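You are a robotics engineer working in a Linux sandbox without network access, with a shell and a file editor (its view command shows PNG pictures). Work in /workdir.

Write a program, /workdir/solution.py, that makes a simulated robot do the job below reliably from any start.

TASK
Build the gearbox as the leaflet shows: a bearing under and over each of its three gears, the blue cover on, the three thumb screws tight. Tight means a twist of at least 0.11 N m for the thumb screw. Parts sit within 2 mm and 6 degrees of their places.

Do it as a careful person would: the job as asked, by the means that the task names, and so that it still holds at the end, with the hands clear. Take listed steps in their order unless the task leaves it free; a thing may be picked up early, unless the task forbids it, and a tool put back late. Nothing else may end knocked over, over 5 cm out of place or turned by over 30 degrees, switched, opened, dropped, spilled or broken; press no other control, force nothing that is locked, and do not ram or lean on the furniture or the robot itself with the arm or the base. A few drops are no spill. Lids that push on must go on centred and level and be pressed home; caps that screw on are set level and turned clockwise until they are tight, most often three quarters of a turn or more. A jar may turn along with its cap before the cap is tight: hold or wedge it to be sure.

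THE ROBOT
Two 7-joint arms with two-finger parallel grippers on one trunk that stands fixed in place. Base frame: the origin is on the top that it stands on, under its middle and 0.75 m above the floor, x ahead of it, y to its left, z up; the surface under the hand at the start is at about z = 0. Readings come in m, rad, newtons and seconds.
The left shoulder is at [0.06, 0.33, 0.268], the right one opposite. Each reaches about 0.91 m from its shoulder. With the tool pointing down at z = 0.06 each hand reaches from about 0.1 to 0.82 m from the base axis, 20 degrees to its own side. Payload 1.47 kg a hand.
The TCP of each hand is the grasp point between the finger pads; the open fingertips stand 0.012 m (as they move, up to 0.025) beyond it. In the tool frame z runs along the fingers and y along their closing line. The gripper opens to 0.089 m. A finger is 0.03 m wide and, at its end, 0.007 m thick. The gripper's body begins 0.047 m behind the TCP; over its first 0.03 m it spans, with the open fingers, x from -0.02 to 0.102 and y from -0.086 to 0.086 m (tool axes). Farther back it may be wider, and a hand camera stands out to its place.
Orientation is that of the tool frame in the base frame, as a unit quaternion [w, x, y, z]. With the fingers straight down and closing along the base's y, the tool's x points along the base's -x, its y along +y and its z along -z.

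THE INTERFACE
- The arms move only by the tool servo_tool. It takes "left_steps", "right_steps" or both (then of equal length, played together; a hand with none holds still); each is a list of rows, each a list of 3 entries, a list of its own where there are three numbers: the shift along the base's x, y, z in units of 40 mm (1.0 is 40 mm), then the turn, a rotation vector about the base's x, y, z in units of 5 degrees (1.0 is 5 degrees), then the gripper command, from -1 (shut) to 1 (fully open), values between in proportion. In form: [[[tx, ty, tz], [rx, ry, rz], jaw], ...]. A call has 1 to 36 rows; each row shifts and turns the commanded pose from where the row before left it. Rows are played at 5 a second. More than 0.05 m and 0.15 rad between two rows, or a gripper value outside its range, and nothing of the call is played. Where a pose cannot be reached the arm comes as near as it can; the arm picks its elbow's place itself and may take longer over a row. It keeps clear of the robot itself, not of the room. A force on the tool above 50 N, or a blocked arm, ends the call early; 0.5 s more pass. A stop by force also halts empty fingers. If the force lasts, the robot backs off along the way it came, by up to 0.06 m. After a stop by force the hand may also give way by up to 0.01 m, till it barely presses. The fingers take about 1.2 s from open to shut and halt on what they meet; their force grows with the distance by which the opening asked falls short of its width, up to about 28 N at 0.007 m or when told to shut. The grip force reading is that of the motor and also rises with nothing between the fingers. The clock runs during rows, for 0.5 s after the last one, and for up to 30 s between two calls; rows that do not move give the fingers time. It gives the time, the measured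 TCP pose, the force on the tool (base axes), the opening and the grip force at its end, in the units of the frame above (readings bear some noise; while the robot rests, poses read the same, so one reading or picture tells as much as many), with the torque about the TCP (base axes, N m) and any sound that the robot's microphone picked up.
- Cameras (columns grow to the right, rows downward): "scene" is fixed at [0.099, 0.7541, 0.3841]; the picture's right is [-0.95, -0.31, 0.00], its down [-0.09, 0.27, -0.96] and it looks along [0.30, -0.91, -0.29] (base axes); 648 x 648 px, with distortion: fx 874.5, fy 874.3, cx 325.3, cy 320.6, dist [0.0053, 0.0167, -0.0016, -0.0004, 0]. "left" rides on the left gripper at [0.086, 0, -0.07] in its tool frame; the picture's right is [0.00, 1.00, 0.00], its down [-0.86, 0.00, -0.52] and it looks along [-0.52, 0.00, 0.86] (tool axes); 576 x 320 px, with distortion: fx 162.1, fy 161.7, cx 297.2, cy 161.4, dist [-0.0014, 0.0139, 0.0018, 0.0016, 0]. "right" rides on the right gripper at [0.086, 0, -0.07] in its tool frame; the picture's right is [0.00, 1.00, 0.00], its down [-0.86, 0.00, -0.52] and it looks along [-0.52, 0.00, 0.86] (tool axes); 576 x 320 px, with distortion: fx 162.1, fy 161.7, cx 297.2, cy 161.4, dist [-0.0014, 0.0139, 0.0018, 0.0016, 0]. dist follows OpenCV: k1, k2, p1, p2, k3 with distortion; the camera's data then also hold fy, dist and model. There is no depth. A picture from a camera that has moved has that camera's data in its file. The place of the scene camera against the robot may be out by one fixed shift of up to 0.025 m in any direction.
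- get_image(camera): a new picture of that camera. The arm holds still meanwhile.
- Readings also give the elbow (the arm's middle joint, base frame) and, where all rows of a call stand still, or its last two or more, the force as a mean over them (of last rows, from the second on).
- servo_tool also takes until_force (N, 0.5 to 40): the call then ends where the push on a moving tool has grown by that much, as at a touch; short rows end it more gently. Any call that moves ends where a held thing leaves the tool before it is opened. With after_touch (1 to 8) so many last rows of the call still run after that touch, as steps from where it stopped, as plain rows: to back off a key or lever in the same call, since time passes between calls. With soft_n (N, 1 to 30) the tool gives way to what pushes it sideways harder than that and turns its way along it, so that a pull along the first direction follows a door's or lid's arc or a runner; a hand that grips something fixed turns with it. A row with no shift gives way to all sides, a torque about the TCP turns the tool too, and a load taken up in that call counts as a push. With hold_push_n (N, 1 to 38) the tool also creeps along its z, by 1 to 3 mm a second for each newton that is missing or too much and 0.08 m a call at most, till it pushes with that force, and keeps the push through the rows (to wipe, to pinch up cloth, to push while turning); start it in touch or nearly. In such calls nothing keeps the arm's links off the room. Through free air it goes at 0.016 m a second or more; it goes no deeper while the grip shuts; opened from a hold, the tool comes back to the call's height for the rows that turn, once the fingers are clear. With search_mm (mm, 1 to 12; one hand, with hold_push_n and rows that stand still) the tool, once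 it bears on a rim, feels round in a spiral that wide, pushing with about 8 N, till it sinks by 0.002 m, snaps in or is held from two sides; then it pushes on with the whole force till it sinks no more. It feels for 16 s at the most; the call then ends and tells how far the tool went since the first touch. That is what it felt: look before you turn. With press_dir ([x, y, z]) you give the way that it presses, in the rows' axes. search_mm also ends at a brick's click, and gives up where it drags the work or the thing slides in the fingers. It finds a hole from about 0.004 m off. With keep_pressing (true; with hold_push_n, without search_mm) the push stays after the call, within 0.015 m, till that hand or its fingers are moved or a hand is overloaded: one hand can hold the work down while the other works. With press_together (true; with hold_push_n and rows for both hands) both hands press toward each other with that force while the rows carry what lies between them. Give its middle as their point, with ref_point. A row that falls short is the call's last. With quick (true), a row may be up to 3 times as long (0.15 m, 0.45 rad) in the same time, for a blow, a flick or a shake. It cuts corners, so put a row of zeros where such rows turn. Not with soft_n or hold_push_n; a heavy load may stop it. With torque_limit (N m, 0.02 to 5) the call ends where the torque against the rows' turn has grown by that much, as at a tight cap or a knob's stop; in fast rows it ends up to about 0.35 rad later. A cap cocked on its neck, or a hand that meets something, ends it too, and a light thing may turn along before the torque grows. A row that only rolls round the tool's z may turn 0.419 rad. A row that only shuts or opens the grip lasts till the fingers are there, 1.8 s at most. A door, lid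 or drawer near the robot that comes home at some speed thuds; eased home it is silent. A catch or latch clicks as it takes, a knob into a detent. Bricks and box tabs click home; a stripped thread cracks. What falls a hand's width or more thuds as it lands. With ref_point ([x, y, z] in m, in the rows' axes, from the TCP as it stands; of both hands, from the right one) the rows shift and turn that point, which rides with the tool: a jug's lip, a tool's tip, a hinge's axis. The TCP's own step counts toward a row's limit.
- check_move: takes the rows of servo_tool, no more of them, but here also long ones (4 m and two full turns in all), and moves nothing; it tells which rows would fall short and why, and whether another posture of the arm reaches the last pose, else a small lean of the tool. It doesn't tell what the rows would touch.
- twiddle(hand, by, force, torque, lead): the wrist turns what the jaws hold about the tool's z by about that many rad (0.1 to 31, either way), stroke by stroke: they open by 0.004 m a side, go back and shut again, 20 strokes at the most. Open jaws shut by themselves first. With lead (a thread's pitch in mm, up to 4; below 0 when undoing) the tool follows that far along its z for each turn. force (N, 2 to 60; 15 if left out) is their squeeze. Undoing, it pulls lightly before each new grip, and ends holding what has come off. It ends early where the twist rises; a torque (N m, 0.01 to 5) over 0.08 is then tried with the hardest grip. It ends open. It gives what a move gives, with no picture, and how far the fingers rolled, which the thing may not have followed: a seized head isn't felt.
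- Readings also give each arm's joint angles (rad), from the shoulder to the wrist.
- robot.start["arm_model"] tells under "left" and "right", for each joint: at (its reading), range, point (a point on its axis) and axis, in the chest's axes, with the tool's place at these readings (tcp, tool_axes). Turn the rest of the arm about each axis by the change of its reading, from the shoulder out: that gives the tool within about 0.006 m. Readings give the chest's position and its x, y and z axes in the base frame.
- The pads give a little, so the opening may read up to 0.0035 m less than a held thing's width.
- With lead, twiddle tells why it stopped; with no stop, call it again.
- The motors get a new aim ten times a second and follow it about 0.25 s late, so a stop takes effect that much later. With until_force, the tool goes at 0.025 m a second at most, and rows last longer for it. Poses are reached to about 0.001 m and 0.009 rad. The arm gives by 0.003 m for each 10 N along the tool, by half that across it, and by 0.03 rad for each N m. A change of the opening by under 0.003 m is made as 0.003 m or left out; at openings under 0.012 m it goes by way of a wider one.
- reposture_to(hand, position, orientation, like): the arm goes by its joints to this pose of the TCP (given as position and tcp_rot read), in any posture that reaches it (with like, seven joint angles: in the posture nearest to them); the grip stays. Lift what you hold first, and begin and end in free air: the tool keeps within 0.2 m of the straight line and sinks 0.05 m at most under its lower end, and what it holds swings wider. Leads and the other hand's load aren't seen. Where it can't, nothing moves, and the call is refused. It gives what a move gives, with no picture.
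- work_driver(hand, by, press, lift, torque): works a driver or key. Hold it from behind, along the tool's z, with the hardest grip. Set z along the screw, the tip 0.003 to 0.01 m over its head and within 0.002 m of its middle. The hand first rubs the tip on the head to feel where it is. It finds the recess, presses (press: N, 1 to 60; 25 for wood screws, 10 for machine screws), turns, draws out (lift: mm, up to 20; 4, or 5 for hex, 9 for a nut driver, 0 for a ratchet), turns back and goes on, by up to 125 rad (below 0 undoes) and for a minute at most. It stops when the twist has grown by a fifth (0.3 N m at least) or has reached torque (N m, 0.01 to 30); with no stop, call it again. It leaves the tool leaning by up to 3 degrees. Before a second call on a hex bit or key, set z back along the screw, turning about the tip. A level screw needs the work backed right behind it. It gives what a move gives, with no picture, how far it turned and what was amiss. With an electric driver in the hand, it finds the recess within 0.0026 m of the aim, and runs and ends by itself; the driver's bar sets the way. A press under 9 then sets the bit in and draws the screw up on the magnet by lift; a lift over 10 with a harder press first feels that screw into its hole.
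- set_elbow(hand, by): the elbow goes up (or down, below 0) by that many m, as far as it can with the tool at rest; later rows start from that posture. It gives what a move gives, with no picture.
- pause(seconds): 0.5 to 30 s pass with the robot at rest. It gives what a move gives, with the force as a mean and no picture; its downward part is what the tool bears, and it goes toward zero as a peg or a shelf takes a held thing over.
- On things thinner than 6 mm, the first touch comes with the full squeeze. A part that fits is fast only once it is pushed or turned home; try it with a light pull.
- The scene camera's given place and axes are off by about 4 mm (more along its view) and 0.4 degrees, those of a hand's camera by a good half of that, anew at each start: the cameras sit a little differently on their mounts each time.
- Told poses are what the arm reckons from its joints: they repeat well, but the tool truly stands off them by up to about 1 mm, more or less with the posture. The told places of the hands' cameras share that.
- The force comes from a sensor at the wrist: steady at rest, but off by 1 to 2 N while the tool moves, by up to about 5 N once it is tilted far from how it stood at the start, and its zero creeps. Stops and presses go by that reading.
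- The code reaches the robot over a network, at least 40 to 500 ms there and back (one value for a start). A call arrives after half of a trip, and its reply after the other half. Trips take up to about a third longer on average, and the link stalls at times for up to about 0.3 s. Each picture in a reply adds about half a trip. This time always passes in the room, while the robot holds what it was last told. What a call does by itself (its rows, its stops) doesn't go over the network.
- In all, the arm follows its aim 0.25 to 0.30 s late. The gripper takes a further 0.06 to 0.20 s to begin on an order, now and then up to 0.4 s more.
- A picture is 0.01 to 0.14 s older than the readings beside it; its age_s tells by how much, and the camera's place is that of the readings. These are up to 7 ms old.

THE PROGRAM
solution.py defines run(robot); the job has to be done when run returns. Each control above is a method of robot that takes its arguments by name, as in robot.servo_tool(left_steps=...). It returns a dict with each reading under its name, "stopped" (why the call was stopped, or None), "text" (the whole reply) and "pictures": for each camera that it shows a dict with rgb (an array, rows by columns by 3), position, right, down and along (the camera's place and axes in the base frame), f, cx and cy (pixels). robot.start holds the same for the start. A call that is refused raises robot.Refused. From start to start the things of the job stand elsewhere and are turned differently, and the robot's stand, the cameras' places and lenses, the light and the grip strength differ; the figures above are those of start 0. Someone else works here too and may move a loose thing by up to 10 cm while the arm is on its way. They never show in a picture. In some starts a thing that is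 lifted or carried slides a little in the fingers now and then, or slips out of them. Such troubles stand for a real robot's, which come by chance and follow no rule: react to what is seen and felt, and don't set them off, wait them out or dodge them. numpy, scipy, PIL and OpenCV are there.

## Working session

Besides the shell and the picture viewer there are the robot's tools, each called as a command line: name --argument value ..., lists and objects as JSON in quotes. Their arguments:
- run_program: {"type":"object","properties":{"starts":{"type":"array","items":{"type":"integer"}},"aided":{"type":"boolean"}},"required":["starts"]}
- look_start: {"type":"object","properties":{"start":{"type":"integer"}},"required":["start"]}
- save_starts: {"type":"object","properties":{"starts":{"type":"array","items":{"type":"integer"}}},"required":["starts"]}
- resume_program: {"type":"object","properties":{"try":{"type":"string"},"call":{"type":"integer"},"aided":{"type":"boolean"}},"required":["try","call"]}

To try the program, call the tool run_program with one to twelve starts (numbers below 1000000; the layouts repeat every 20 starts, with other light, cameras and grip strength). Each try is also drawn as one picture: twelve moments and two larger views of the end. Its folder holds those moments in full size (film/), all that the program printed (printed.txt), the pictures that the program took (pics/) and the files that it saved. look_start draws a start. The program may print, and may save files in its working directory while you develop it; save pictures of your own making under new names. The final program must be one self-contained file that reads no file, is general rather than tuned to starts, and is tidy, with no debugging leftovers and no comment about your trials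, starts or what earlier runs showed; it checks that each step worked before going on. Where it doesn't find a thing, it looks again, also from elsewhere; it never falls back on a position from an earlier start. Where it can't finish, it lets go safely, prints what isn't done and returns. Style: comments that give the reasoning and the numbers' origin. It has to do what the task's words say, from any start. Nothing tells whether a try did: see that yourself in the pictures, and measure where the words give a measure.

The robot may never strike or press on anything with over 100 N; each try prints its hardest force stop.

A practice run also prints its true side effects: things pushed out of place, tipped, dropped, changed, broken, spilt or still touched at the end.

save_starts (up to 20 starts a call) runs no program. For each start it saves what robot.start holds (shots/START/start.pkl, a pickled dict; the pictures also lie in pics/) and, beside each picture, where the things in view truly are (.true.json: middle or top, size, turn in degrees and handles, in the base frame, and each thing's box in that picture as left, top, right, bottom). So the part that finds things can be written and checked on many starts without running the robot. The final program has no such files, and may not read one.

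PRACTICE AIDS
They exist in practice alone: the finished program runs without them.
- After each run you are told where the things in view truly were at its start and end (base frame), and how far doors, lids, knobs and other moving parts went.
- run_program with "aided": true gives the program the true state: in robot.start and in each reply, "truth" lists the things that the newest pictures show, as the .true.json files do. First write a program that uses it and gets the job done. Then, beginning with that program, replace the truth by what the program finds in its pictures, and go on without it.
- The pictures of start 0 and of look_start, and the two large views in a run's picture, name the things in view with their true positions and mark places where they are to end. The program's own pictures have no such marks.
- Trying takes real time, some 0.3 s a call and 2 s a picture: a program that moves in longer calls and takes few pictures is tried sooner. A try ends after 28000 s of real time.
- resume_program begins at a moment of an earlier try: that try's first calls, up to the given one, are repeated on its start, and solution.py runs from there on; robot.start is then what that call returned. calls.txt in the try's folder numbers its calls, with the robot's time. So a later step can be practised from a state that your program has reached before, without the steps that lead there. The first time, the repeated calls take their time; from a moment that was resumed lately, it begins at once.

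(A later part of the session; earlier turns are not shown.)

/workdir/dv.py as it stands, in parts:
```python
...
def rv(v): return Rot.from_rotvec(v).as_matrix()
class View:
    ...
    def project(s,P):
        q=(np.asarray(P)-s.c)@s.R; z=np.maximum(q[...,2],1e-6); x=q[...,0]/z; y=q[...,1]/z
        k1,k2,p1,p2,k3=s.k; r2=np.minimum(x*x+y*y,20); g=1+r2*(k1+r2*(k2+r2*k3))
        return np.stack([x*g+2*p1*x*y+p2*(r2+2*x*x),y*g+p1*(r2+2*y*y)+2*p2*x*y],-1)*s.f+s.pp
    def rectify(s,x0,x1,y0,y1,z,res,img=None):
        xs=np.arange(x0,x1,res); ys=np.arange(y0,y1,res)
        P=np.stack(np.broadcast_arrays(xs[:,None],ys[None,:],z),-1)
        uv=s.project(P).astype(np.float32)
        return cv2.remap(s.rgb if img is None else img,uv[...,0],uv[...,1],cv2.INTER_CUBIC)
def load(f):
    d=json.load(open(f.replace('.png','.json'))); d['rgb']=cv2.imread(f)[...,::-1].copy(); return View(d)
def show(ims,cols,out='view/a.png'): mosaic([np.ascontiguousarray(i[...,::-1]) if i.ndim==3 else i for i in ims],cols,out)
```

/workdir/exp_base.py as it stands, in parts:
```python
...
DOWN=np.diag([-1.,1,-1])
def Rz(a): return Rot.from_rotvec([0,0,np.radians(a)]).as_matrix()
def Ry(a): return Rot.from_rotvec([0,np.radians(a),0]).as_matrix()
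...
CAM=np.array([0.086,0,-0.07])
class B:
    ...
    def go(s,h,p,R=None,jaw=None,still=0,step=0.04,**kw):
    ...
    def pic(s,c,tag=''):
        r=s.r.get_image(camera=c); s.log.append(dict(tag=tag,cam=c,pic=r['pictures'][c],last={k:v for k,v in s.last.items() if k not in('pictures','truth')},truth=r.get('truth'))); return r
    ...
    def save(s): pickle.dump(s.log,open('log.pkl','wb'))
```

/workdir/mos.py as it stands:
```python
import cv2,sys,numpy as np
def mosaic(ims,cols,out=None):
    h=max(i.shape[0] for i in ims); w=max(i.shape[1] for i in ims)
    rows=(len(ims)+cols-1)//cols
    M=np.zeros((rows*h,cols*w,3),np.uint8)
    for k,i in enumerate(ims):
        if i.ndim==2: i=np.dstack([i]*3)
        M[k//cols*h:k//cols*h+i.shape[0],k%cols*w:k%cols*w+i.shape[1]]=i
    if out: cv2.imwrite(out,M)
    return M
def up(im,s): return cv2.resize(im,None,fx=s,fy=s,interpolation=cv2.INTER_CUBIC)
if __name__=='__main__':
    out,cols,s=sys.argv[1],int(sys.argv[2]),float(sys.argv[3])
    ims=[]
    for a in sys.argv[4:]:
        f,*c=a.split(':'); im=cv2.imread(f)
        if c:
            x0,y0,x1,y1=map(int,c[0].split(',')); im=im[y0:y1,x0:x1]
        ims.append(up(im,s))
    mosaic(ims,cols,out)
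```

View /workdir/view/a.png

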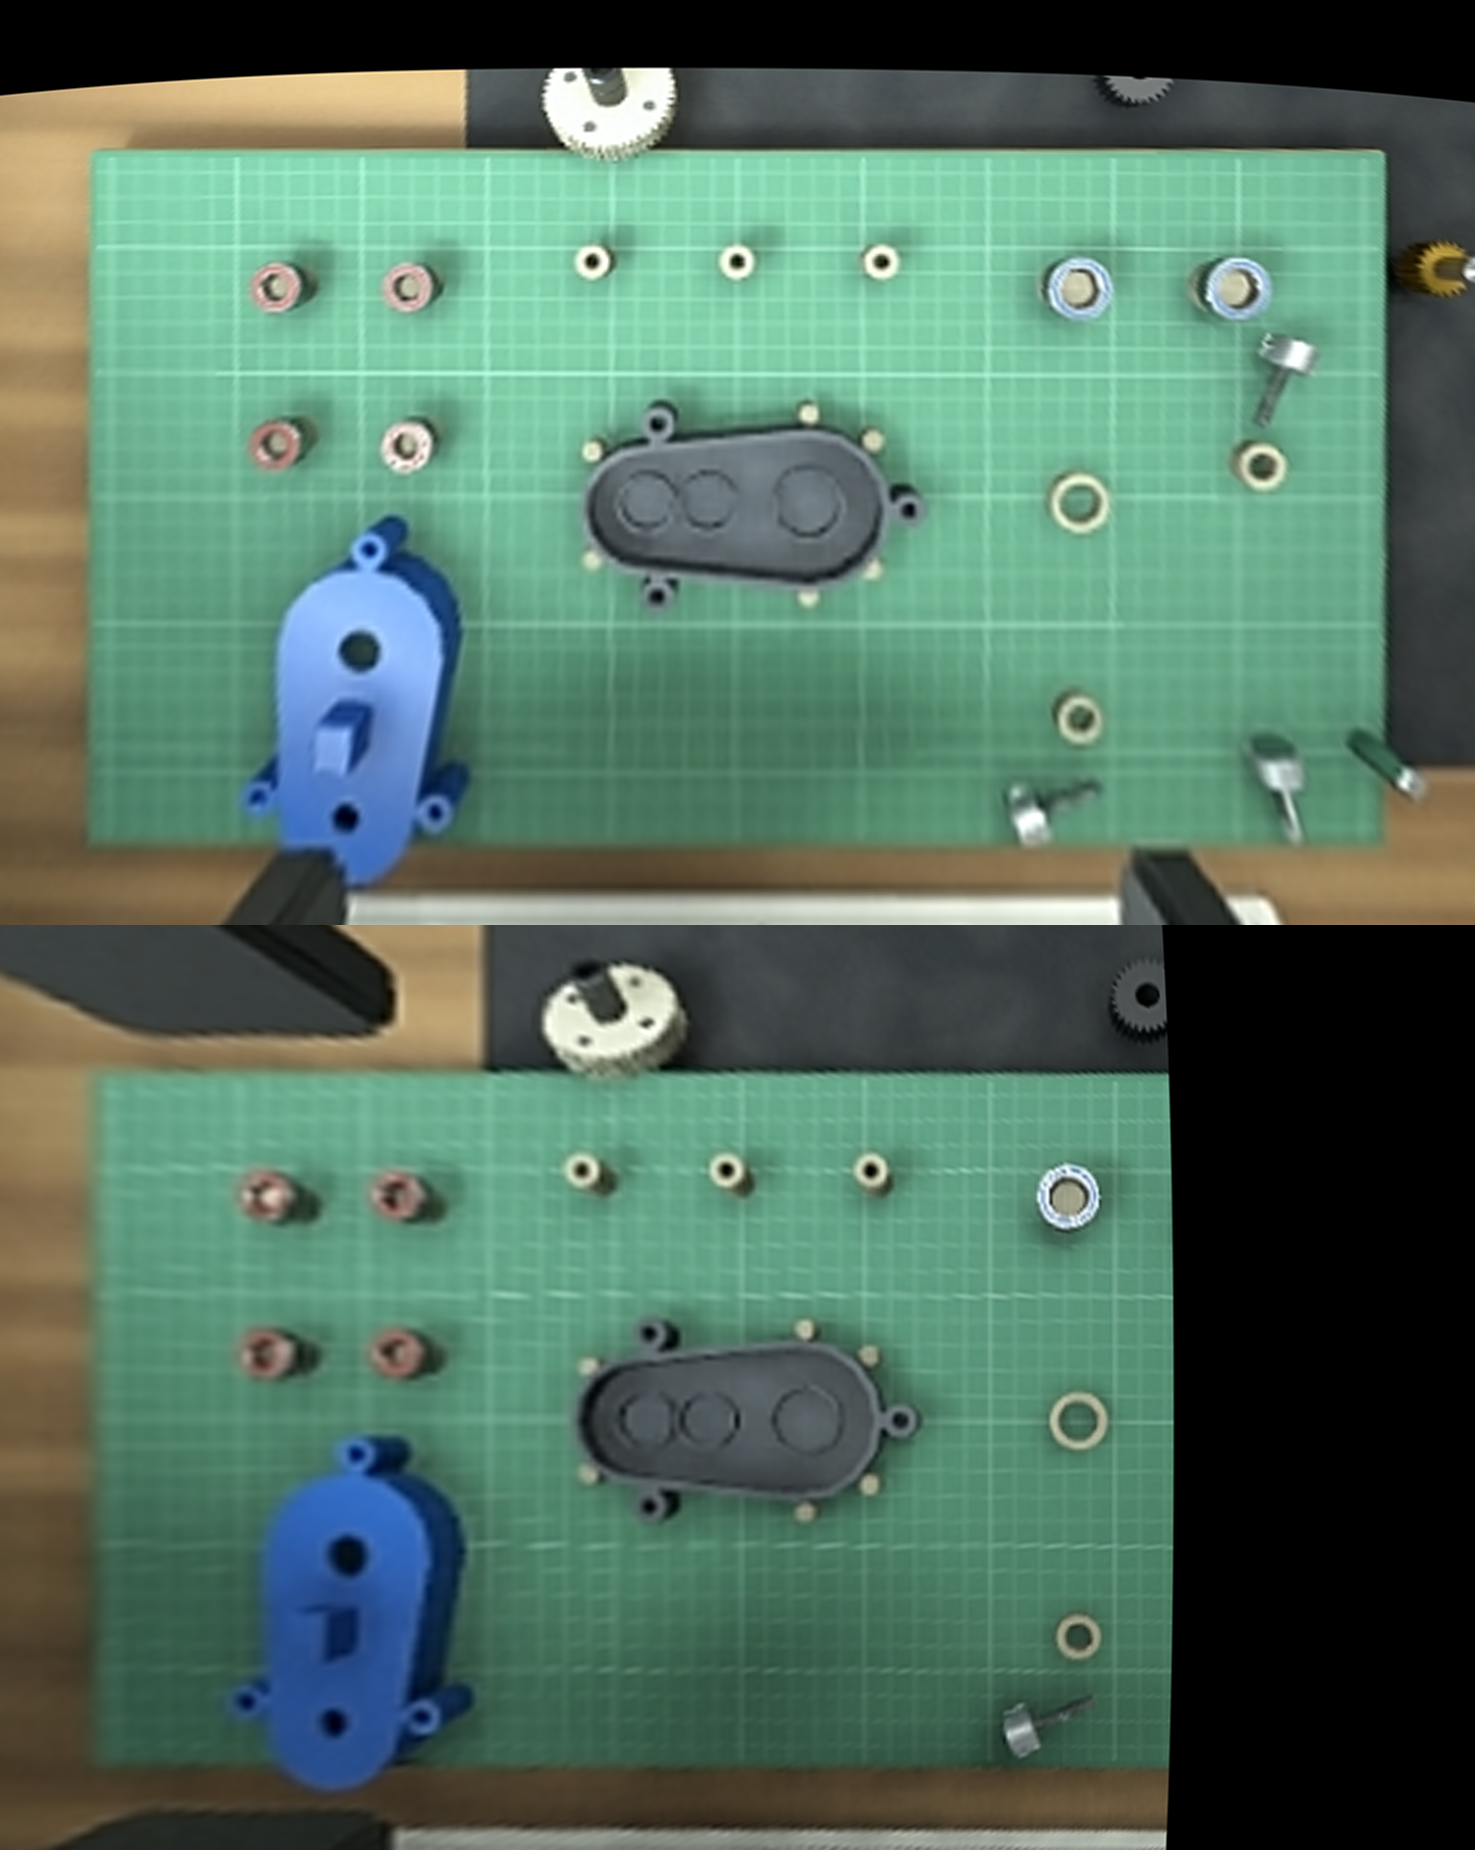

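```bash
cd /workdir; cat >> dv.py <<'E'

MAT_Z=0.016
def greenness(rgb):
    f=cv2.GaussianBlur(rgb.astype(np.float32),(0,0),0.8)+4
    r,g,b=np.log(f).transpose(2,0,1)
    return g-r,g-b
def green_mask(rgb):
    gr,gb=greenness(rgb)
    return (gr>0.12)&(gb>0.04)&(gb<gr*1.1)
def grid_points(v,reach=0.003):
    """v.c, v.R are in the board frame."""
    res=0.0005
    if not hasattr(v,'lum'):
        v.lum=np.log(v.rgb.astype(np.float32)@np.float32([0.5,0.3,0.2])+4)
        v.mat=cv2.erode(green_mask(v.rgb).astype(np.uint8),np.ones((3,3),np.uint8),borderValue=0).astype(np.float32)
    box=(-0.14,0.14001,-0.26,0.26001,MAT_Z,res)
    lum=v.rectify(*box,img=v.lum); ok=v.rectify(*box,img=v.mat)>0.9
    out=[]
    n=int(round(reach/res))
    for ax in (0,1):
        a,m=(lum,ok) if ax==0 else (lum.T,ok.T)
        w=(a.shape[1]-1)//20
        prof=a[:,:w*20].reshape(a.shape[0],w,20)[:,:,3:18].mean(2)
        good=m[:,:w*20].reshape(a.shape[0],w,20).all(2)
        ridge=cv2.GaussianBlur(prof,(1,0),sigmaX=0.01,sigmaY=1.3)-cv2.GaussianBlur(prof,(1,0),sigmaX=0.01,sigmaY=3.0)
        rows=np.arange(20,a.shape[0]-19,20)
        win=ridge[rows[:,None]+np.arange(-n,n+1)]
        g=good[rows[:,None]+np.arange(-8,9)].all(1)
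        k=win.argmax(1); g&=(k>0)&(k<2*n)
        i,j=np.nonzero(g); k=k[i,j]
        y0,y1,y2=win[i,k-1,j],win[i,k,j],win[i,k+1,j]
        off=(k-n+0.5*(y0-y2)/(y0-2*y1+y2-1e-9))*res
        P=np.zeros((len(i),3)); P[:,2]=MAT_Z
        P[:,ax]=rows[i]*res+box[2*ax]; P[:,1-ax]=(j*20+10)*res+box[2-2*ax]
        Q=P.copy(); Q[:,ax]+=off
        out.append((P[:,ax],np.full(len(i),ax),Q,y1))
    return [np.concatenate(x) for x in zip(*out)]
def grid_fit(v,verbose=False):
    for reach in (0.0045,0.003,0.002):
        line,ax,Q,st=grid_points(v,reach)
        d=(Q-v.c)@v.R
        keep=(st>0.003)&(d[:,2]>0.02)
        line,ax,Q,st,d=line[keep],ax[keep],Q[keep],st[keep],d[keep]
        e=np.eye(3)[ax]; I=np.arange(len(ax))
        px=np.linalg.norm(v.project(Q+e*1e-3)-v.project(Q),axis=1)*1e3
        sig=np.hypot(0.15/px,0.0001)
        for it in range(8):
            ray=d@v.R.T; t=(MAT_Z-v.c[2])/ray[:,2]; hit=v.c+ray*t[:,None]
            r=hit[I,ax]-line
            g=e-np.eye(3)[2]*(ray[I,ax]/ray[:,2])[:,None]
            J=np.hstack([g,np.cross(ray*t[:,None],g)])
            s=max(1.0,1.48*np.median(abs(r/sig)))
            w=1/sig**2/(1+(r/sig/s/1.5)**2)**2
            dx=-np.linalg.solve((J*w[:,None]).T@J,(J*w[:,None]).T@r)
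            v.c=v.c+dx[:3]; v.R=rv(dx[3:])@v.R
    v.res=(hit,ax,r)
    return len(r),np.median(abs(r))*1e3,np.median(abs(r*px))
def to_board(v,b):
    v.c=v.c-[b[0],b[1],0]; v.c0=v.c.copy()
E
python3 - <<'E'
from dv import *
import time
L=pickle.load(open('runs/004_start0/log.pkl','rb'))
V=[View(l['pic']) for l in L]
for v,l in zip(V,L):
    to_board(v,(0.35,-0.075)); t=time.time()
    q=grid_fit(v)
    Rt=Rot.from_quat(np.roll(l['last']['right_tcp_rot'],-1)).as_matrix()
    print(l['tag'],np.round(q,3),'dc',np.round((v.c-v.c0)*1e3,2),'tool',np.round(Rt.T@(v.c-v.c0)*1e3,2),'rot',np.round(np.degrees(Rt.T@Rot.from_matrix(v.R@v.R0.T).as_rotvec()),2),round(time.time()-t,2))
pickle.dump(V,open('V004.pkl','wb'))
E
```

```text
housing [949.      0.063   0.086] dc [ 1.08 -0.02 -0.56] tool [-1.08 -0.02  0.56] rot [ 0.   -0.02 -0.08] 0.22
housing [913.      0.042   0.048] dc [ 1.3  -0.87 -0.54] tool [-1.53  0.3   0.54] rot [-0.06 -0.03 -0.09] 0.16
housing [892.      0.076   0.078] dc [ 0.92 -1.17 -0.39] tool [-1.18  0.92  0.38] rot [-0.13  0.03 -0.11] 0.16
housing [885.      0.044   0.047] dc [ 0.54 -1.33 -0.34] tool [-0.55  1.32  0.34] rot [-0.12  0.05 -0.08] 0.16
housing [935.      0.062   0.083] dc [ 0.41 -0.85 -0.31] tool [0.26 0.91 0.31] rot [-0.11  0.14 -0.06] 0.17
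housing [889.      0.079   0.083] dc [ 1.02 -1.21 -0.45] tool [-1.21  1.02  0.44] rot [-0.13  0.01 -0.11] 0.16
housing [946.      0.068   0.091] dc [ 1.53 -0.33 -0.43] tool [-1.53 -0.33  0.43] rot [-0.   -0.02 -0.11] 0.16
housing [1015.       0.046    0.046] dc [ 0.74  0.14 -0.64] tool [-0.63 -0.42  0.64] rot [ 0.04  0.02 -0.1 ] 0.18
housing [1030.       0.066    0.066] dc [ 0.34  0.2  -0.48] tool [-0.31 -0.25  0.48] rot [-0.01  0.09 -0.12] 0.16
housing [1083.       0.042    0.055] dc [ 1.05  0.07 -0.94] tool [-1.31  0.08  0.52] rot [-0.01  0.07 -0.07] 0.15
housing [1000.       0.097    0.12 ] dc [ 1.41 -0.02 -0.12] tool [-1.28 -0.01  0.6 ] rot [-0.01 -0.02 -0.12] 0.16
board [917.      0.06    0.072] dc [ 1.32  0.03 -0.62] tool [-1.32  0.03  0.62] rot [-0.01  0.08 -0.12] 0.16
board [1093.       0.072    0.076] dc [ 0.94 -0.9  -0.46] tool [-0.9   0.94  0.47] rot [-0.11  0.   -0.11] 0.19
board [1093.       0.083    0.094] dc [ 1.44  0.01 -0.6 ] tool [-1.44  0.01  0.6 ] rot [-0.01  0.08 -0.12] 0.15
board [1094.       0.079    0.079] dc [ 1.13 -0.86 -0.57] tool [-0.86  1.14  0.57] rot [-0.06  0.01 -0.12] 0.16
board [1419.       0.093    0.101] dc [ 1.36  0.01 -0.51] tool [-1.36  0.01  0.51] rot [-0.02  0.02 -0.1 ] 0.16
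board [868.      0.081   0.08 ] dc [ 1.21 -0.99 -0.33] tool [-0.99  1.21  0.34] rot [-0.09 -0.01 -0.09] 0.17
board [932.      0.074   0.086] dc [ 1.07 -0.14 -0.25] tool [-1.07 -0.14  0.25] rot [ 0.01 -0.   -0.08] 0.17
board [571.      0.053   0.065] dc [ 0.76 -0.82 -0.49] tool [-0.81  0.76  0.49] rot [-0.12 -0.   -0.07] 0.17
board [888.      0.09    0.093] dc [ 0.88  0.16 -0.42] tool [-0.88  0.17  0.42] rot [ 0.03 -0.04 -0.1 ] 0.17
board [410.      0.03    0.045] dc [ 0.85 -0.78 -0.4 ] tool [-0.78  0.85  0.4 ] rot [-0.04 -0.07 -0.05] 0.16
cover [594.      0.047   0.057] dc [ 1.06 -0.04 -0.38] tool [-1.06 -0.03  0.38] rot [ 0.01  0.03 -0.06] 0.16
cover [625.      0.057   0.061] dc [ 1.02 -1.29 -0.31] tool [-1.29  1.01  0.31] rot [-0.11  0.05 -0.1 ] 0.16
cover [1022.       0.044    0.043] dc [ 0.24  0.45 -0.51] tool [-0.48  0.15  0.51] rot [ 0.03  0.03 -0.1 ] 0.17
high [1887.       0.184    0.112] dc [ 0.93  0.23 -0.47] tool [-0.93  0.24  0.47] rot [-0.   -0.   -0.09] 0.17
high [1430.       0.195    0.108] dc [ 1.44 -1.04  0.06] tool [-1.05  1.43 -0.05] rot [-0.07  0.04 -0.09] 0.17
```

```bash
cd /workdir; cat >> dv.py <<'E'
def ruled(im,x0,y0,res,step=0.01):
    im=np.ascontiguousarray(im).copy()
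    h,w=im.shape[:2]
    for k in range(int(np.ceil(x0/step)),int((x0+h*res)/step)+1):
        p=int(round((k*step-x0)/res)); cv2.line(im,(0,p),(8,p),(255,255,0),1); cv2.putText(im,str(round(k*step*1000)),(10,p+4),0,0.35,(255,255,0),1)
    for k in range(int(np.ceil(y0/step)),int((y0+w*res)/step)+1):
        p=int(round((k*step-y0)/res)); cv2.line(im,(p,0),(p,8),(255,255,0),1); cv2.putText(im,str(round(k*step*1000)),(p-8,20),0,0.35,(255,255,0),1)
    return im
def stack(V,x0,x1,y0,y1,z,res):
    S=np.array([v.rectify(x0,x1,y0,y1,z,res) for v in V],np.float32)
    return np.median(S,0).astype(np.uint8),S
E
python3 - <<'E'
from dv import *
V=pickle.load(open('V004.pkl','rb'))[:11]
box=(-0.045,0.045,-0.07,0.08)
ims=[]
for z in (0.029,0.023,0.021,0.019):
    m,S=stack(V,*box,z,0.000166); ims.append(ruled(np.clip(m*1.4,0,255).astype(np.uint8),box[0],box[2],0.000166))
show(ims,2)
def sweep(V,c,r,zs):
    out=[]
    for z in zs:
        m,S=stack(V,c[0]-r,c[0]+r,c[1]-r,c[1]+r,z,0.0003)
        G=np.log(S.mean(-1)+5); G=np.array([g-cv2.GaussianBlur(g,(0,0),4) for g in G])
        out.append(G.var(0).mean()/G.var())
    return np.round(out,2)
zs=np.arange(0.018,0.032,0.001); print(zs)
print(sweep(V,(0,0.029),0.015,zs)); print(sweep(V,(0,-0.022),0.013,zs))
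E
```

```text
[0.018 0.019 0.02  0.021 0.022 0.023 0.024 0.025 0.026 0.027 0.028 0.029 0.03  0.031 0.032]
[0.73 0.74 0.69 0.58 0.54 0.62 0.75 0.84 0.87 0.88 0.88 0.88 0.88 0.88 0.88]
[0.81 0.76 0.68 0.53 0.44 0.48 0.63 0.78 0.86 0.89 0.9  0.89 0.87 0.87 0.87]
```

View /workdir/view/a.png

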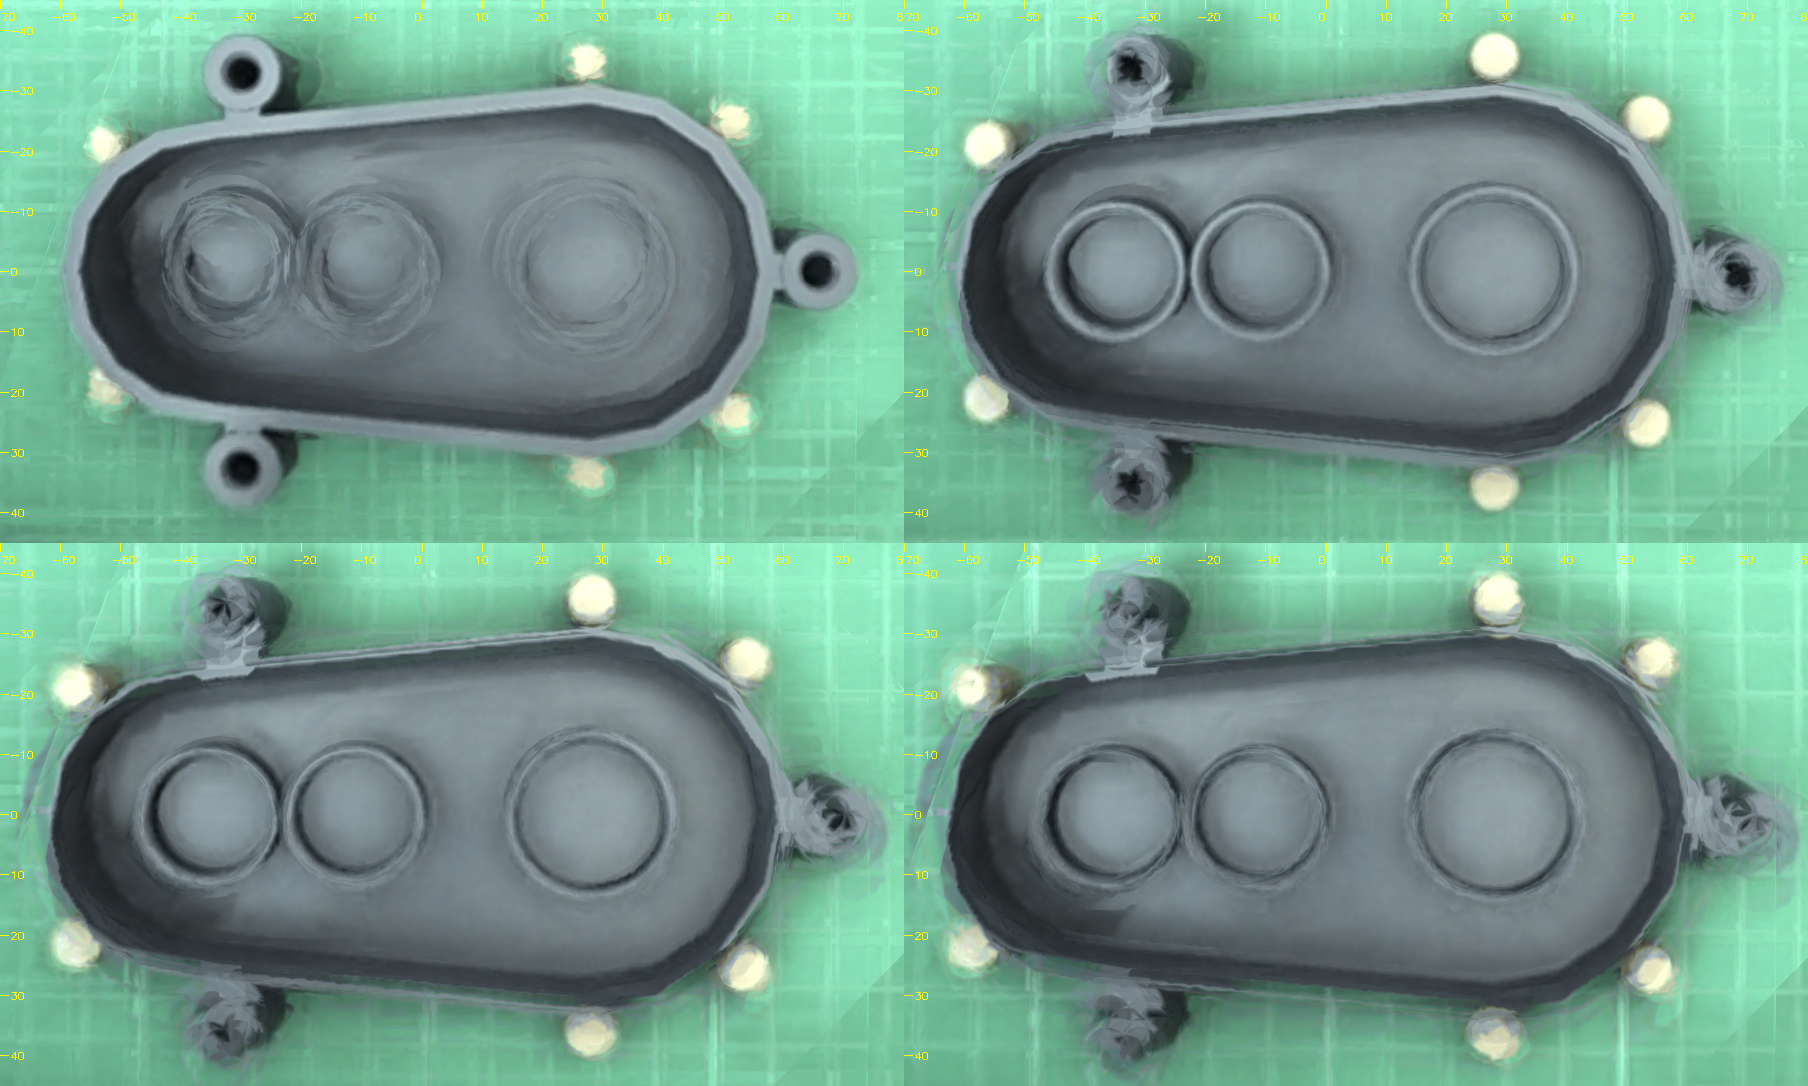

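```bash
cd /workdir; cat >> dv.py <<'E'
from scipy.optimize import minimize
from scipy.ndimage import map_coordinates
def polar(v,c,rs,n=48,ch=None):
    a=np.arange(n)*2*np.pi/n
    P=np.array(c)+np.stack([rs[:,None]*np.cos(a),rs[:,None]*np.sin(a),0*rs[:,None]*a],-1)
    uv=v.project(P)
    if not hasattr(v,'sp'):
        from scipy.ndimage import spline_filter
        v.sp=[spline_filter(np.log(v.rgb[...,i].astype(float)+8)) for i in range(3)]
    return np.stack([map_coordinates(s,[uv[...,1],uv[...,0]],prefilter=False) for s in v.sp],-1)
def seen(V,c,maxd=0.2):
    out=[]
    for v in V:
        u=v.project(np.array(c))
        if 25<u[0]<550 and 20<u[1]<185 and np.linalg.norm(v.c-c)<maxd: out.append(v)
    return out
def ringfit(V,c,r0,r1,name='',prof=True):
    V=seen(V,c); rs=np.arange(r0,r1,0.00025)
    def cost(x):
        D=np.concatenate([np.diff(polar(v,x*1e-3,rs),axis=0) for v in V],1)
        return -(D.mean(1)**2).sum()
    x=np.array(c)*1e3
    x=minimize(cost,x,method='Nelder-Mead',options=dict(initial_simplex=x+np.vstack([np.zeros(3),np.eye(3)*0.5]),xatol=0.01,fatol=1e-6)).x
    D=np.concatenate([polar(v,x*1e-3,rs) for v in V],1).mean(1)
    d=np.diff(D,axis=0); m=np.linalg.norm(d,axis=1); rr=(rs[1:]+rs[:-1])*500
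    pk=[(round(rr[i]+0.125*(m[i-1]-m[i+1])/(m[i-1]-2*m[i]+m[i+1]),2),round(float(d[i].mean()),3)) for i in range(1,len(m)-1) if m[i]>m[i-1] and m[i]>m[i+1] and m[i]>0.2*m.max()]
    print(name,len(V),np.round(x,2),[(float(a),b) for a,b in pk]); return x*1e-3
E
python3 - <<'E'
from dv import *
V=pickle.load(open('V004.pkl','rb'))[:24]
ringfit(V,(0,0.028,0.0222),0.010,0.016,'big')
ringfit(V,(0,-0.011,0.0222),0.008,0.0135,'mid')
ringfit(V,(0,-0.035,0.0222),0.008,0.0135,'top')
ringfit(V,(0,0.0657,0.029),0.0005,0.008,'boss')
ringfit(V,(0.033,-0.030,0.029),0.0005,0.008,'boss')
ringfit(V,(-0.033,-0.030,0.029),0.0005,0.008,'boss')
for p in [(-0.036,0.028),(-0.0255,0.0535),(-0.021,-0.056),(0.036,0.028),(0.0255,0.0535),(0.021,-0.056)]: ringfit(V,(*p,0.022),0.002,0.006,'peg')
for y in (-0.055,0,0.055): ringfit(V,(-0.09,y,0.03),0.001,0.008,'sleeve')
for p in [(-0.085,0.13),(-0.085,0.19)]: ringfit(V,(*p,0.031),0.005,0.014,'large')
for p in [(-0.085,-0.125),(-0.085,-0.175),(-0.025,-0.125),(-0.025,-0.175)]: ringfit(V,(*p,0.031),0.003,0.012,'small')
ringfit(V,(0,0.135,0.019),0.004,0.014,'ring')
ringfit(V,(0.085,0.135,0.019),0.003,0.011,'ring')
ringfit(V,(-0.015,0.205,0.02),0.003,0.011,'ring')
E
```

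```text
big 13 [ 0.02 27.9  21.65] [(11.34, -0.082), (12.58, 0.128), (13.87, -0.102), (14.85, 0.046)]
mid 13 [  0.05 -11.07  22.57] [(10.32, 0.093), (11.59, -0.171), (12.75, 0.068)]
top 13 [  0.1  -35.06  22.62] [(9.48, 0.089), (10.34, 0.094), (11.6, -0.185), (12.92, 0.053)]
boss 10 [-0.01 65.94 28.19] [(2.56, 0.409), (6.15, -0.085)]
boss 13 [ 32.95 -30.02  28.27] [(2.48, 0.372), (6.25, -0.077)]
boss 12 [-32.97 -29.96  28.23] [(2.48, 0.444), (6.25, -0.108)]
peg 15 [-35.61  27.87  23.36] [(3.95, -0.159)]
peg 13 [-25.34  53.14  23.39] [(3.83, -0.128)]
peg 9 [-21.   -56.06  23.5 ] [(3.74, -0.102)]
peg 13 [35.67 27.92 23.86] [(3.47, -0.089)]
peg 11 [25.2  53.14 23.37] [(3.91, -0.094)]
peg 10 [ 20.93 -56.09  23.64] [(3.83, -0.113)]
sleeve 4 [-90.42 -54.66  29.26] [(1.89, -0.118), (7.0, 0.037)]
sleeve 5 [-90.88   1.83  29.53] [(2.05, -0.132), (6.94, 0.037)]
sleeve 8 [-90.5   54.69  29.52] [(1.98, -0.136), (6.79, 0.05)]
large 5 [-85.04 130.03  30.42] [(6.15, -0.033), (7.54, 0.144), (9.0, -0.046), (10.4, 0.041), (11.87, -0.079)]
large 3 [-85.09 189.94  30.32] [(6.41, -0.111), (7.58, 0.251), (9.12, -0.115), (10.43, 0.106), (11.7, -0.151)]
small 5 [ -84.98 -125.05   30.35] [(3.94, -0.069), (5.05, 0.212), (6.65, -0.078), (7.9, 0.079), (9.19, -0.119)]
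small 4 [ -84.98 -174.89   29.55] [(3.98, -0.205), (5.02, 0.258), (6.62, -0.069), (8.07, 0.066), (9.18, -0.129)]
small 8 [ -25.02 -124.91   30.61] [(5.08, 0.163), (6.59, -0.089), (7.93, 0.089), (9.37, -0.113)]
small 4 [ -24.93 -174.92   30.53] [(5.06, 0.17), (6.61, -0.101), (7.93, 0.106), (9.22, -0.131)]
ring 8 [ -0.07 134.97  20.48] [(7.63, 0.217), (11.27, -0.146)]
ring 1 [ 54.84 155.01  62.27] [(3.34, 0.405), (5.67, -0.253)]
ring 3 [-15.01 204.89  22.51] [(5.15, 0.319), (8.79, -0.205)]
```

```bash
cd /workdir; cat exp_base.py > solution.py; cat >> solution.py <<'E'
def run(robot):
    b=B(robot); h='right'
    b.go('left',[0.3,0.5,0.33])
    b.go(h,[0.35,-0.069,0.15],DOWN)
    def look(t,yaw,d,z,tag,tilt=0):
        R=Rz(yaw)@Ry(tilt)@DOWN
        c=np.array([t[0],t[1],0])-Rz(yaw)@[d,0,0]+[0,0,z]
        b.go(h,c-R@CAM,R,still=2); b.pic(h,tag)
    for yaw,d in ((0,0.0),(0,0.05),(-60,0.06),(-90,0.10),(-140,0.06),(-170,0.09)): look([0.188,-0.126],yaw,d,0.145,'diff')
    for yaw,d in ((-170,0.09),(-140,0.0),(-140,0.05),(-90,0.06)): look([0.176,0.089],yaw,d,0.125,'idler')
    b.go(h,[0.28,0.1,0.12],DOWN)
    for yaw,d in ((0,0.0),(0,0.05),(30,0.1),(70,0.08),(-45,0.06),(-90,0.09)): look([0.258,0.207],yaw,d,0.135,'top')
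    for yaw,d in ((-90,0.06),(-45,0.0),(0,0.05),(45,0.09)): look([0.302,0.134],yaw,d,0.135,'screw')
    for yaw,d in ((45,0.09),(0,0.03),(0,0.08),(-60,0.05)): look([0.446,0.16],yaw,d,0.135,'shaft')
    b.go(h,[0.33,0.0,0.2],DOWN)
    b.go(h,[0.33,-0.05,0.15],Rz(0)@DOWN,jaw=-0.55)
    # the left camera looks at the right hand's fingers
    b.go('left',[0.33,0.3,0.25],Rz(-90)@Ry(-35)@DOWN)
    b.go('left',[0.33,0.10,0.17],still=2); b.pic('left','fingers')
    b.go(h,[0.33,-0.05,0.15],Rz(-90)@DOWN,still=2); b.go(h,[0.33,-0.05,0.15],Rz(-90)@DOWN,still=2) if 0 else None
    b.pic('scene','fingers')
    b.save()
E
python3 - <<'E'
s=open('/workdir/solution.py').read()
s=s.replace("""    b.go(h,[0.33,-0.05,0.15],Rz(-90)@DOWN,still=2); b.go(h,[0.33,-0.05,0.15],Rz(-90)@DOWN,still=2) if 0 else None
    b.pic('scene','fingers')
""","""    b.go('left',[0.33,0.2,0.25]); b.go('left',[0.5,0.45,0.40],DOWN)
    b.go(h,[0.25,0.36,0.26],Rz(72)@DOWN,still=2); b.pic('scene','fingers')
    b.go(h,[0.25,0.36,0.26],Rz(-18)@DOWN,still=2); b.pic('scene','fingers')
""")
open('/workdir/solution.py','w').write(s)
E
```

```text
(no output)
```

run_program --starts '[0]'

```text
start 0: the program ran to its end; ended at 86 s after 62 calls; force stops 0; side effects: none; picture: runs/005_start0/film.png
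truly, at the start (base frame, m): large bearing middle [0.265, 0.055, 0.028], turned -90.0 degrees; large bearing middle [0.265, 0.115, 0.028], turned -90.0 degrees; small bearing middle [0.265, -0.2, 0.028], turned -90.0 degrees; small bearing middle [0.265, -0.25, 0.028], turned -90.0 degrees; small bearing middle [0.325, -0.2, 0.028], turned -90.0 degrees; small bearing middle [0.325, -0.25, 0.028], turned -90.0 degrees; differential gear middle [0.188, -0.126, 0.018], turned 156.0 degrees; idler shaft middle [0.446, 0.173, 0.028], turned 145.0 degrees; idler gear middle [0.176, 0.089, 0.005], turned -77.0 degrees; top shaft middle [0.258, 0.207, 0.022], turned -151.0 degrees; gearbox cover middle [0.423, -0.217, 0.032], turned -5.0 degrees; thumb screw middle [0.302, 0.134, 0.024], turned -113.0 degrees; thumb screw middle [0.461, 0.137, 0.024], turned -77.0 degrees; thumb screw middle [0.465, 0.049, 0.024], turned 23.0 degrees; lower gearbox half middle [0.35, -0.069, 0.023], turned -90.0 degrees; gearbox leaflet middle [0.617, -0.064, 0.133], turned -90.0 degrees
truly, at the end (base frame, m): large bearing middle [0.265, 0.055, 0.028], turned -90.0 degrees; large bearing middle [0.265, 0.115, 0.028], turned -90.0 degrees; small bearing middle [0.265, -0.2, 0.028], turned -90.0 degrees; small bearing middle [0.265, -0.25, 0.028], turned -90.0 degrees; small bearing middle [0.325, -0.2, 0.028], turned -90.0 degrees; small bearing middle [0.325, -0.25, 0.028], turned -90.0 degrees; differential gear middle [0.188, -0.126, 0.018], turned 156.0 degrees; idler shaft middle [0.446, 0.173, 0.028], turned 145.0 degrees; idler gear middle [0.176, 0.089, 0.005], turned -77.0 degrees; top shaft middle [0.258, 0.207, 0.022], turned -151.0 degrees; gearbox cover middle [0.423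, -0.217, 0.032], turned -5.0 degrees; thumb screw middle [0.302, 0.134, 0.024], turned -113.0 degrees; thumb screw middle [0.461, 0.137, 0.024], turned -77.0 degrees; thumb screw middle [0.465, 0.049, 0.024], turned 23.0 degrees
4 -0.5 ] [-0.09 -0.07 -0.11] None F [-0.1, 0.3, 0.0] T [-0.04, -0.01, 0.0] w 0.0887 0.0 38.9
right go [0.2764 0.1886 0.065 ] err [ 0.42 -0.42 -0.7 ] [ 0.09  0.21 -0.03] None F [0.1, 0.4, 0.1] T [-0.06, 0.02, 0.0] w 0.0887 0.0 43.2
right go [0.258 0.211 0.065] err [-0.3  0.   0.2] [-0.16 -0.   -0.16] None F [0.0, 0.5, 0.0] T [-0.06, 0.0, 0.0] w 0.0887 0.0 45.7
right go [0.302 0.108 0.065] err [ 0.5 -0.3  0. ] [ 0.    0.   -0.16] None F [0.0, 0.4, -0.1] T [-0.05, 0.0, 0.0] w 0.0887 0.0 47.6
right go [0.3628 0.0732 0.065 ] err [ 0.09  0.01 -0.1 ] [ 0.06 -0.15 -0.03] None F [0.1, 0.5, 0.3] T [-0.07, 0.02, 0.0] w 0.0887 0.0 50.1
right go [0.338 0.134 0.065] err [ 0.7 -0.1 -0.3] [ 0.    0.   -0.23] None F [0.2, 0.5, -0.1] T [-0.07, 0.02, 0.0] w 0.0887 0.0 52.7
right go [0.2992 0.1312 0.065 ] err [-0.37 -0.17  0.4 ] [ 0.19 -0.17 -0.23] None F [0.1, 0.2, -0.2] T [-0.03, 0.02, 0.0] w 0.0887 0.0 55.2
right go [0.4432 0.1572 0.065 ] err [ 0.23 -0.47 -0.4 ] [ 0.04 -0.11 -0.08] None F [0.1, 0.3, 0.2] T [-0.04, 0.02, 0.0] w 0.0887 0.0 57.3
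right go [0.502 0.16  0.065] err [ 0.2 -0.3 -0.3] [0.   0.11 0.  ] None F [0.2, 0.3, 0.0] T [-0.03, 0.03, 0.0] w 0.0887 0.2 59.8
right go [0.452 0.16  0.065] err [-0.3 -0.1 -0.1] [0.   0.11 0.  ] None F [0.2, 0.4, 0.0] T [-0.04, 0.03, 0.0] w 0.0887 0.1 61.5
right go [0.464  0.1288 0.065 ] err [-0.1  -0.42  0.  ] [0.21 0.14 0.16] None F [0.1, 0.4, 0.2] T [-0.05, 0.02, 0.0] w 0.0887 0.0 64.4
right go [0.33 0.   0.2 ] err [-0.3 -0.5 -0.3] [-0.23  0.   -0.23] None F [0.1, 0.3, 0.1] T [-0.04, 0.0, 0.01] w 0.0887 0.0 67.1
right go [ 0.33 -0.05  0.15] err [-0.6 -0.6  0.5] [ 0.11  0.   -0.11] None F [0.0, 0.2, 0.2] T [-0.02, -0.01, 0.0] w 0.0196 0.0 68.8
left go [0.33 0.3  0.25] err [-12.2  78.6  32.4] [11.01 10.84 34.65] None F [-1.0, 0.0, -0.1] T [-0.01, -0.15, 0.06] w 0.0887 0.1 71.9
left go [0.33 0.1  0.17] err [-12.3  78.7  32.2] [11.01 10.84 34.65] None F [-0.5, 0.5, 0.0] T [-0.07, -0.08, 0.02] w 0.0887 0.0 74.2
left go [0.33 0.2  0.25] err [-12.2  78.9  32.5] [11.01 10.84 34.65] None F [-1.1, 0.2, -0.4] T [-0.07, -0.16, 0.04] w 0.0887 0.1 76.0
left go [0.5  0.45 0.4 ] err [-11.7  78.6  32.6] [10.85 10.97 34.54] None F [0.1, 0.2, -0.2] T [-0.01, 0.02, -0.01] w 0.0887 0.0 79.2
right go [0.25 0.36 0.26] err [  5.7 -36.8 -10.1] [-0.12 -0.23 -6.24] None F [0.2, 0.4, -0.1] T [-0.06, 0.03, 0.0] w 0.0196 0.0 82.4
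right go [0.25 0.36 0.26] err [  6.  -36.6  -9.9] [-0.11  0.02 -6.35] None F [0.2, 0.2, 0.1] T [-0.01, 0.02, 0.0] w 0.0196 0.1 86.2
```

```bash
cd /workdir; python3 - <<'E'
from dv import *
L=pickle.load(open('runs/005_start0/log.pkl','rb'))
T={'diff':(0.188,-0.126,0.018),'idler':(0.176,0.089,0.005),'top':(0.258,0.207,0.022),'screw':(0.302,0.134,0.024),'shaft':(0.446,0.173,0.028)}
ims=[];V=[]
for l in L:
    if l['tag'] not in T: continue
    v=View(l['pic']); u=v.project(np.array(T[l['tag']]))
    ims.append(up(cv2.getRectSubPix(v.rgb,(76,76),(float(u[0]),float(u[1]))),4))
    to_board(v,(0.35,-0.075)); q=grid_fit(v); v.tag=l['tag']; V.append(v); print(l['tag'],q[0],np.round(q[1:],2),np.round((v.c-v.c0)*1e3,1),end=' | ')
pickle.dump(V,open('V005.pkl','wb'))
show(ims,6)
print(L[-3]['last']['text'][:600])
show([L[-3]['pic']['rgb'],L[-2]['pic']['rgb'],L[-1]['pic']['rgb']],3,'view/b.png')
E
```

```text
diff 1389 [0.1 0.1] [ 1.1  0.3 -0.2] | diff 1152 [0.14 0.11] [ 1.   0.2 -0.4] | diff 861 [0.07 0.06] [ 1.2 -0.6 -0.5] | diff 585 [0.07 0.06] [ 1.  -0.9 -0.4] | diff 414 [0.02 0.02] [ 0.6 -0.7 -0.2] | diff 514 [0.03 0.04] [ 0.  -0.9 -0.4] | idler 276 [0.02 0.03] [ 0.5 -0.7 -0.4] | idler 143 [0.01 0.02] [ 0.7 -0.8 -0.3] | idler 369 [0.02 0.03] [ 0.9 -0.8 -0.3] | idler 678 [0.06 0.08] [ 1.2 -0.8 -0.4] | top 710 [0.07 0.09] [ 1.5 -0.  -0.4] | top 790 [0.1  0.09] [ 1.6 -0.  -0.4] | top 587 [0.05 0.05] [ 1.1  0.3 -0.3] | top 362 [0.02 0.04] [ 0.7  0.2 -0.4] | top 697 [0.08 0.05] [ 1.6 -0.7 -0.3] | top 551 [0.13 0.08] [ 1.3 -1.4 -0.7] | screw 922 [0.08 0.08] [ 1.6 -1.2 -0.4] | screw 1385 [0.05 0.05] [ 1.7 -0.6 -0.6] | screw 961 [0.08 0.08] [ 1.7 -0.1 -0.7] | screw 767 [0.04 0.04] [ 1.1  0.4 -0.3] | shaft 373 [0.02 0.03] [ 1.   0.2 -0.5] | shaft 281 [0.04 0.06] [ 1.5 -0.1 -0.6] | shaft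 525 [0.04 0.05] [ 1.4 -0.1 -0.4] | shaft 887 [0.05 0.05] [ 1.4 -0.9 -0.2] | time: 74.2
left_position: [0.3177, 0.1787, 0.2022]
left_tcp_rot: [0.138, 0.438, 0.878, -0.137]
left_force: [-0.5, 0.5, 0.0]
left_mean force: [-0.39, -0.18, -0.17]
left_torque: [-0.07, -0.08, 0.02]
left_gripper_width: 0.0887
left_grip_force: 0.0
left_joint angles: [1.669, -1.752, -0.993, 2.768, -1.121, 1.553, -2.74]
left_elbow: [0.1329, 0.618, 0.243]
right_position: [0.3294, -0.0506, 0.1505]
right_tcp_rot: [0.0, 0.001, 1.0, 0.001]
right_force: [0.2, 0.1, 0.2]
right_mean force: [0.09, 0.37, 0.09]
right_torque: [-0.01, 0.03, 0.0]
right_gripper_width: 0.0196
right_grip_force: 0.0
right_joint angle
```

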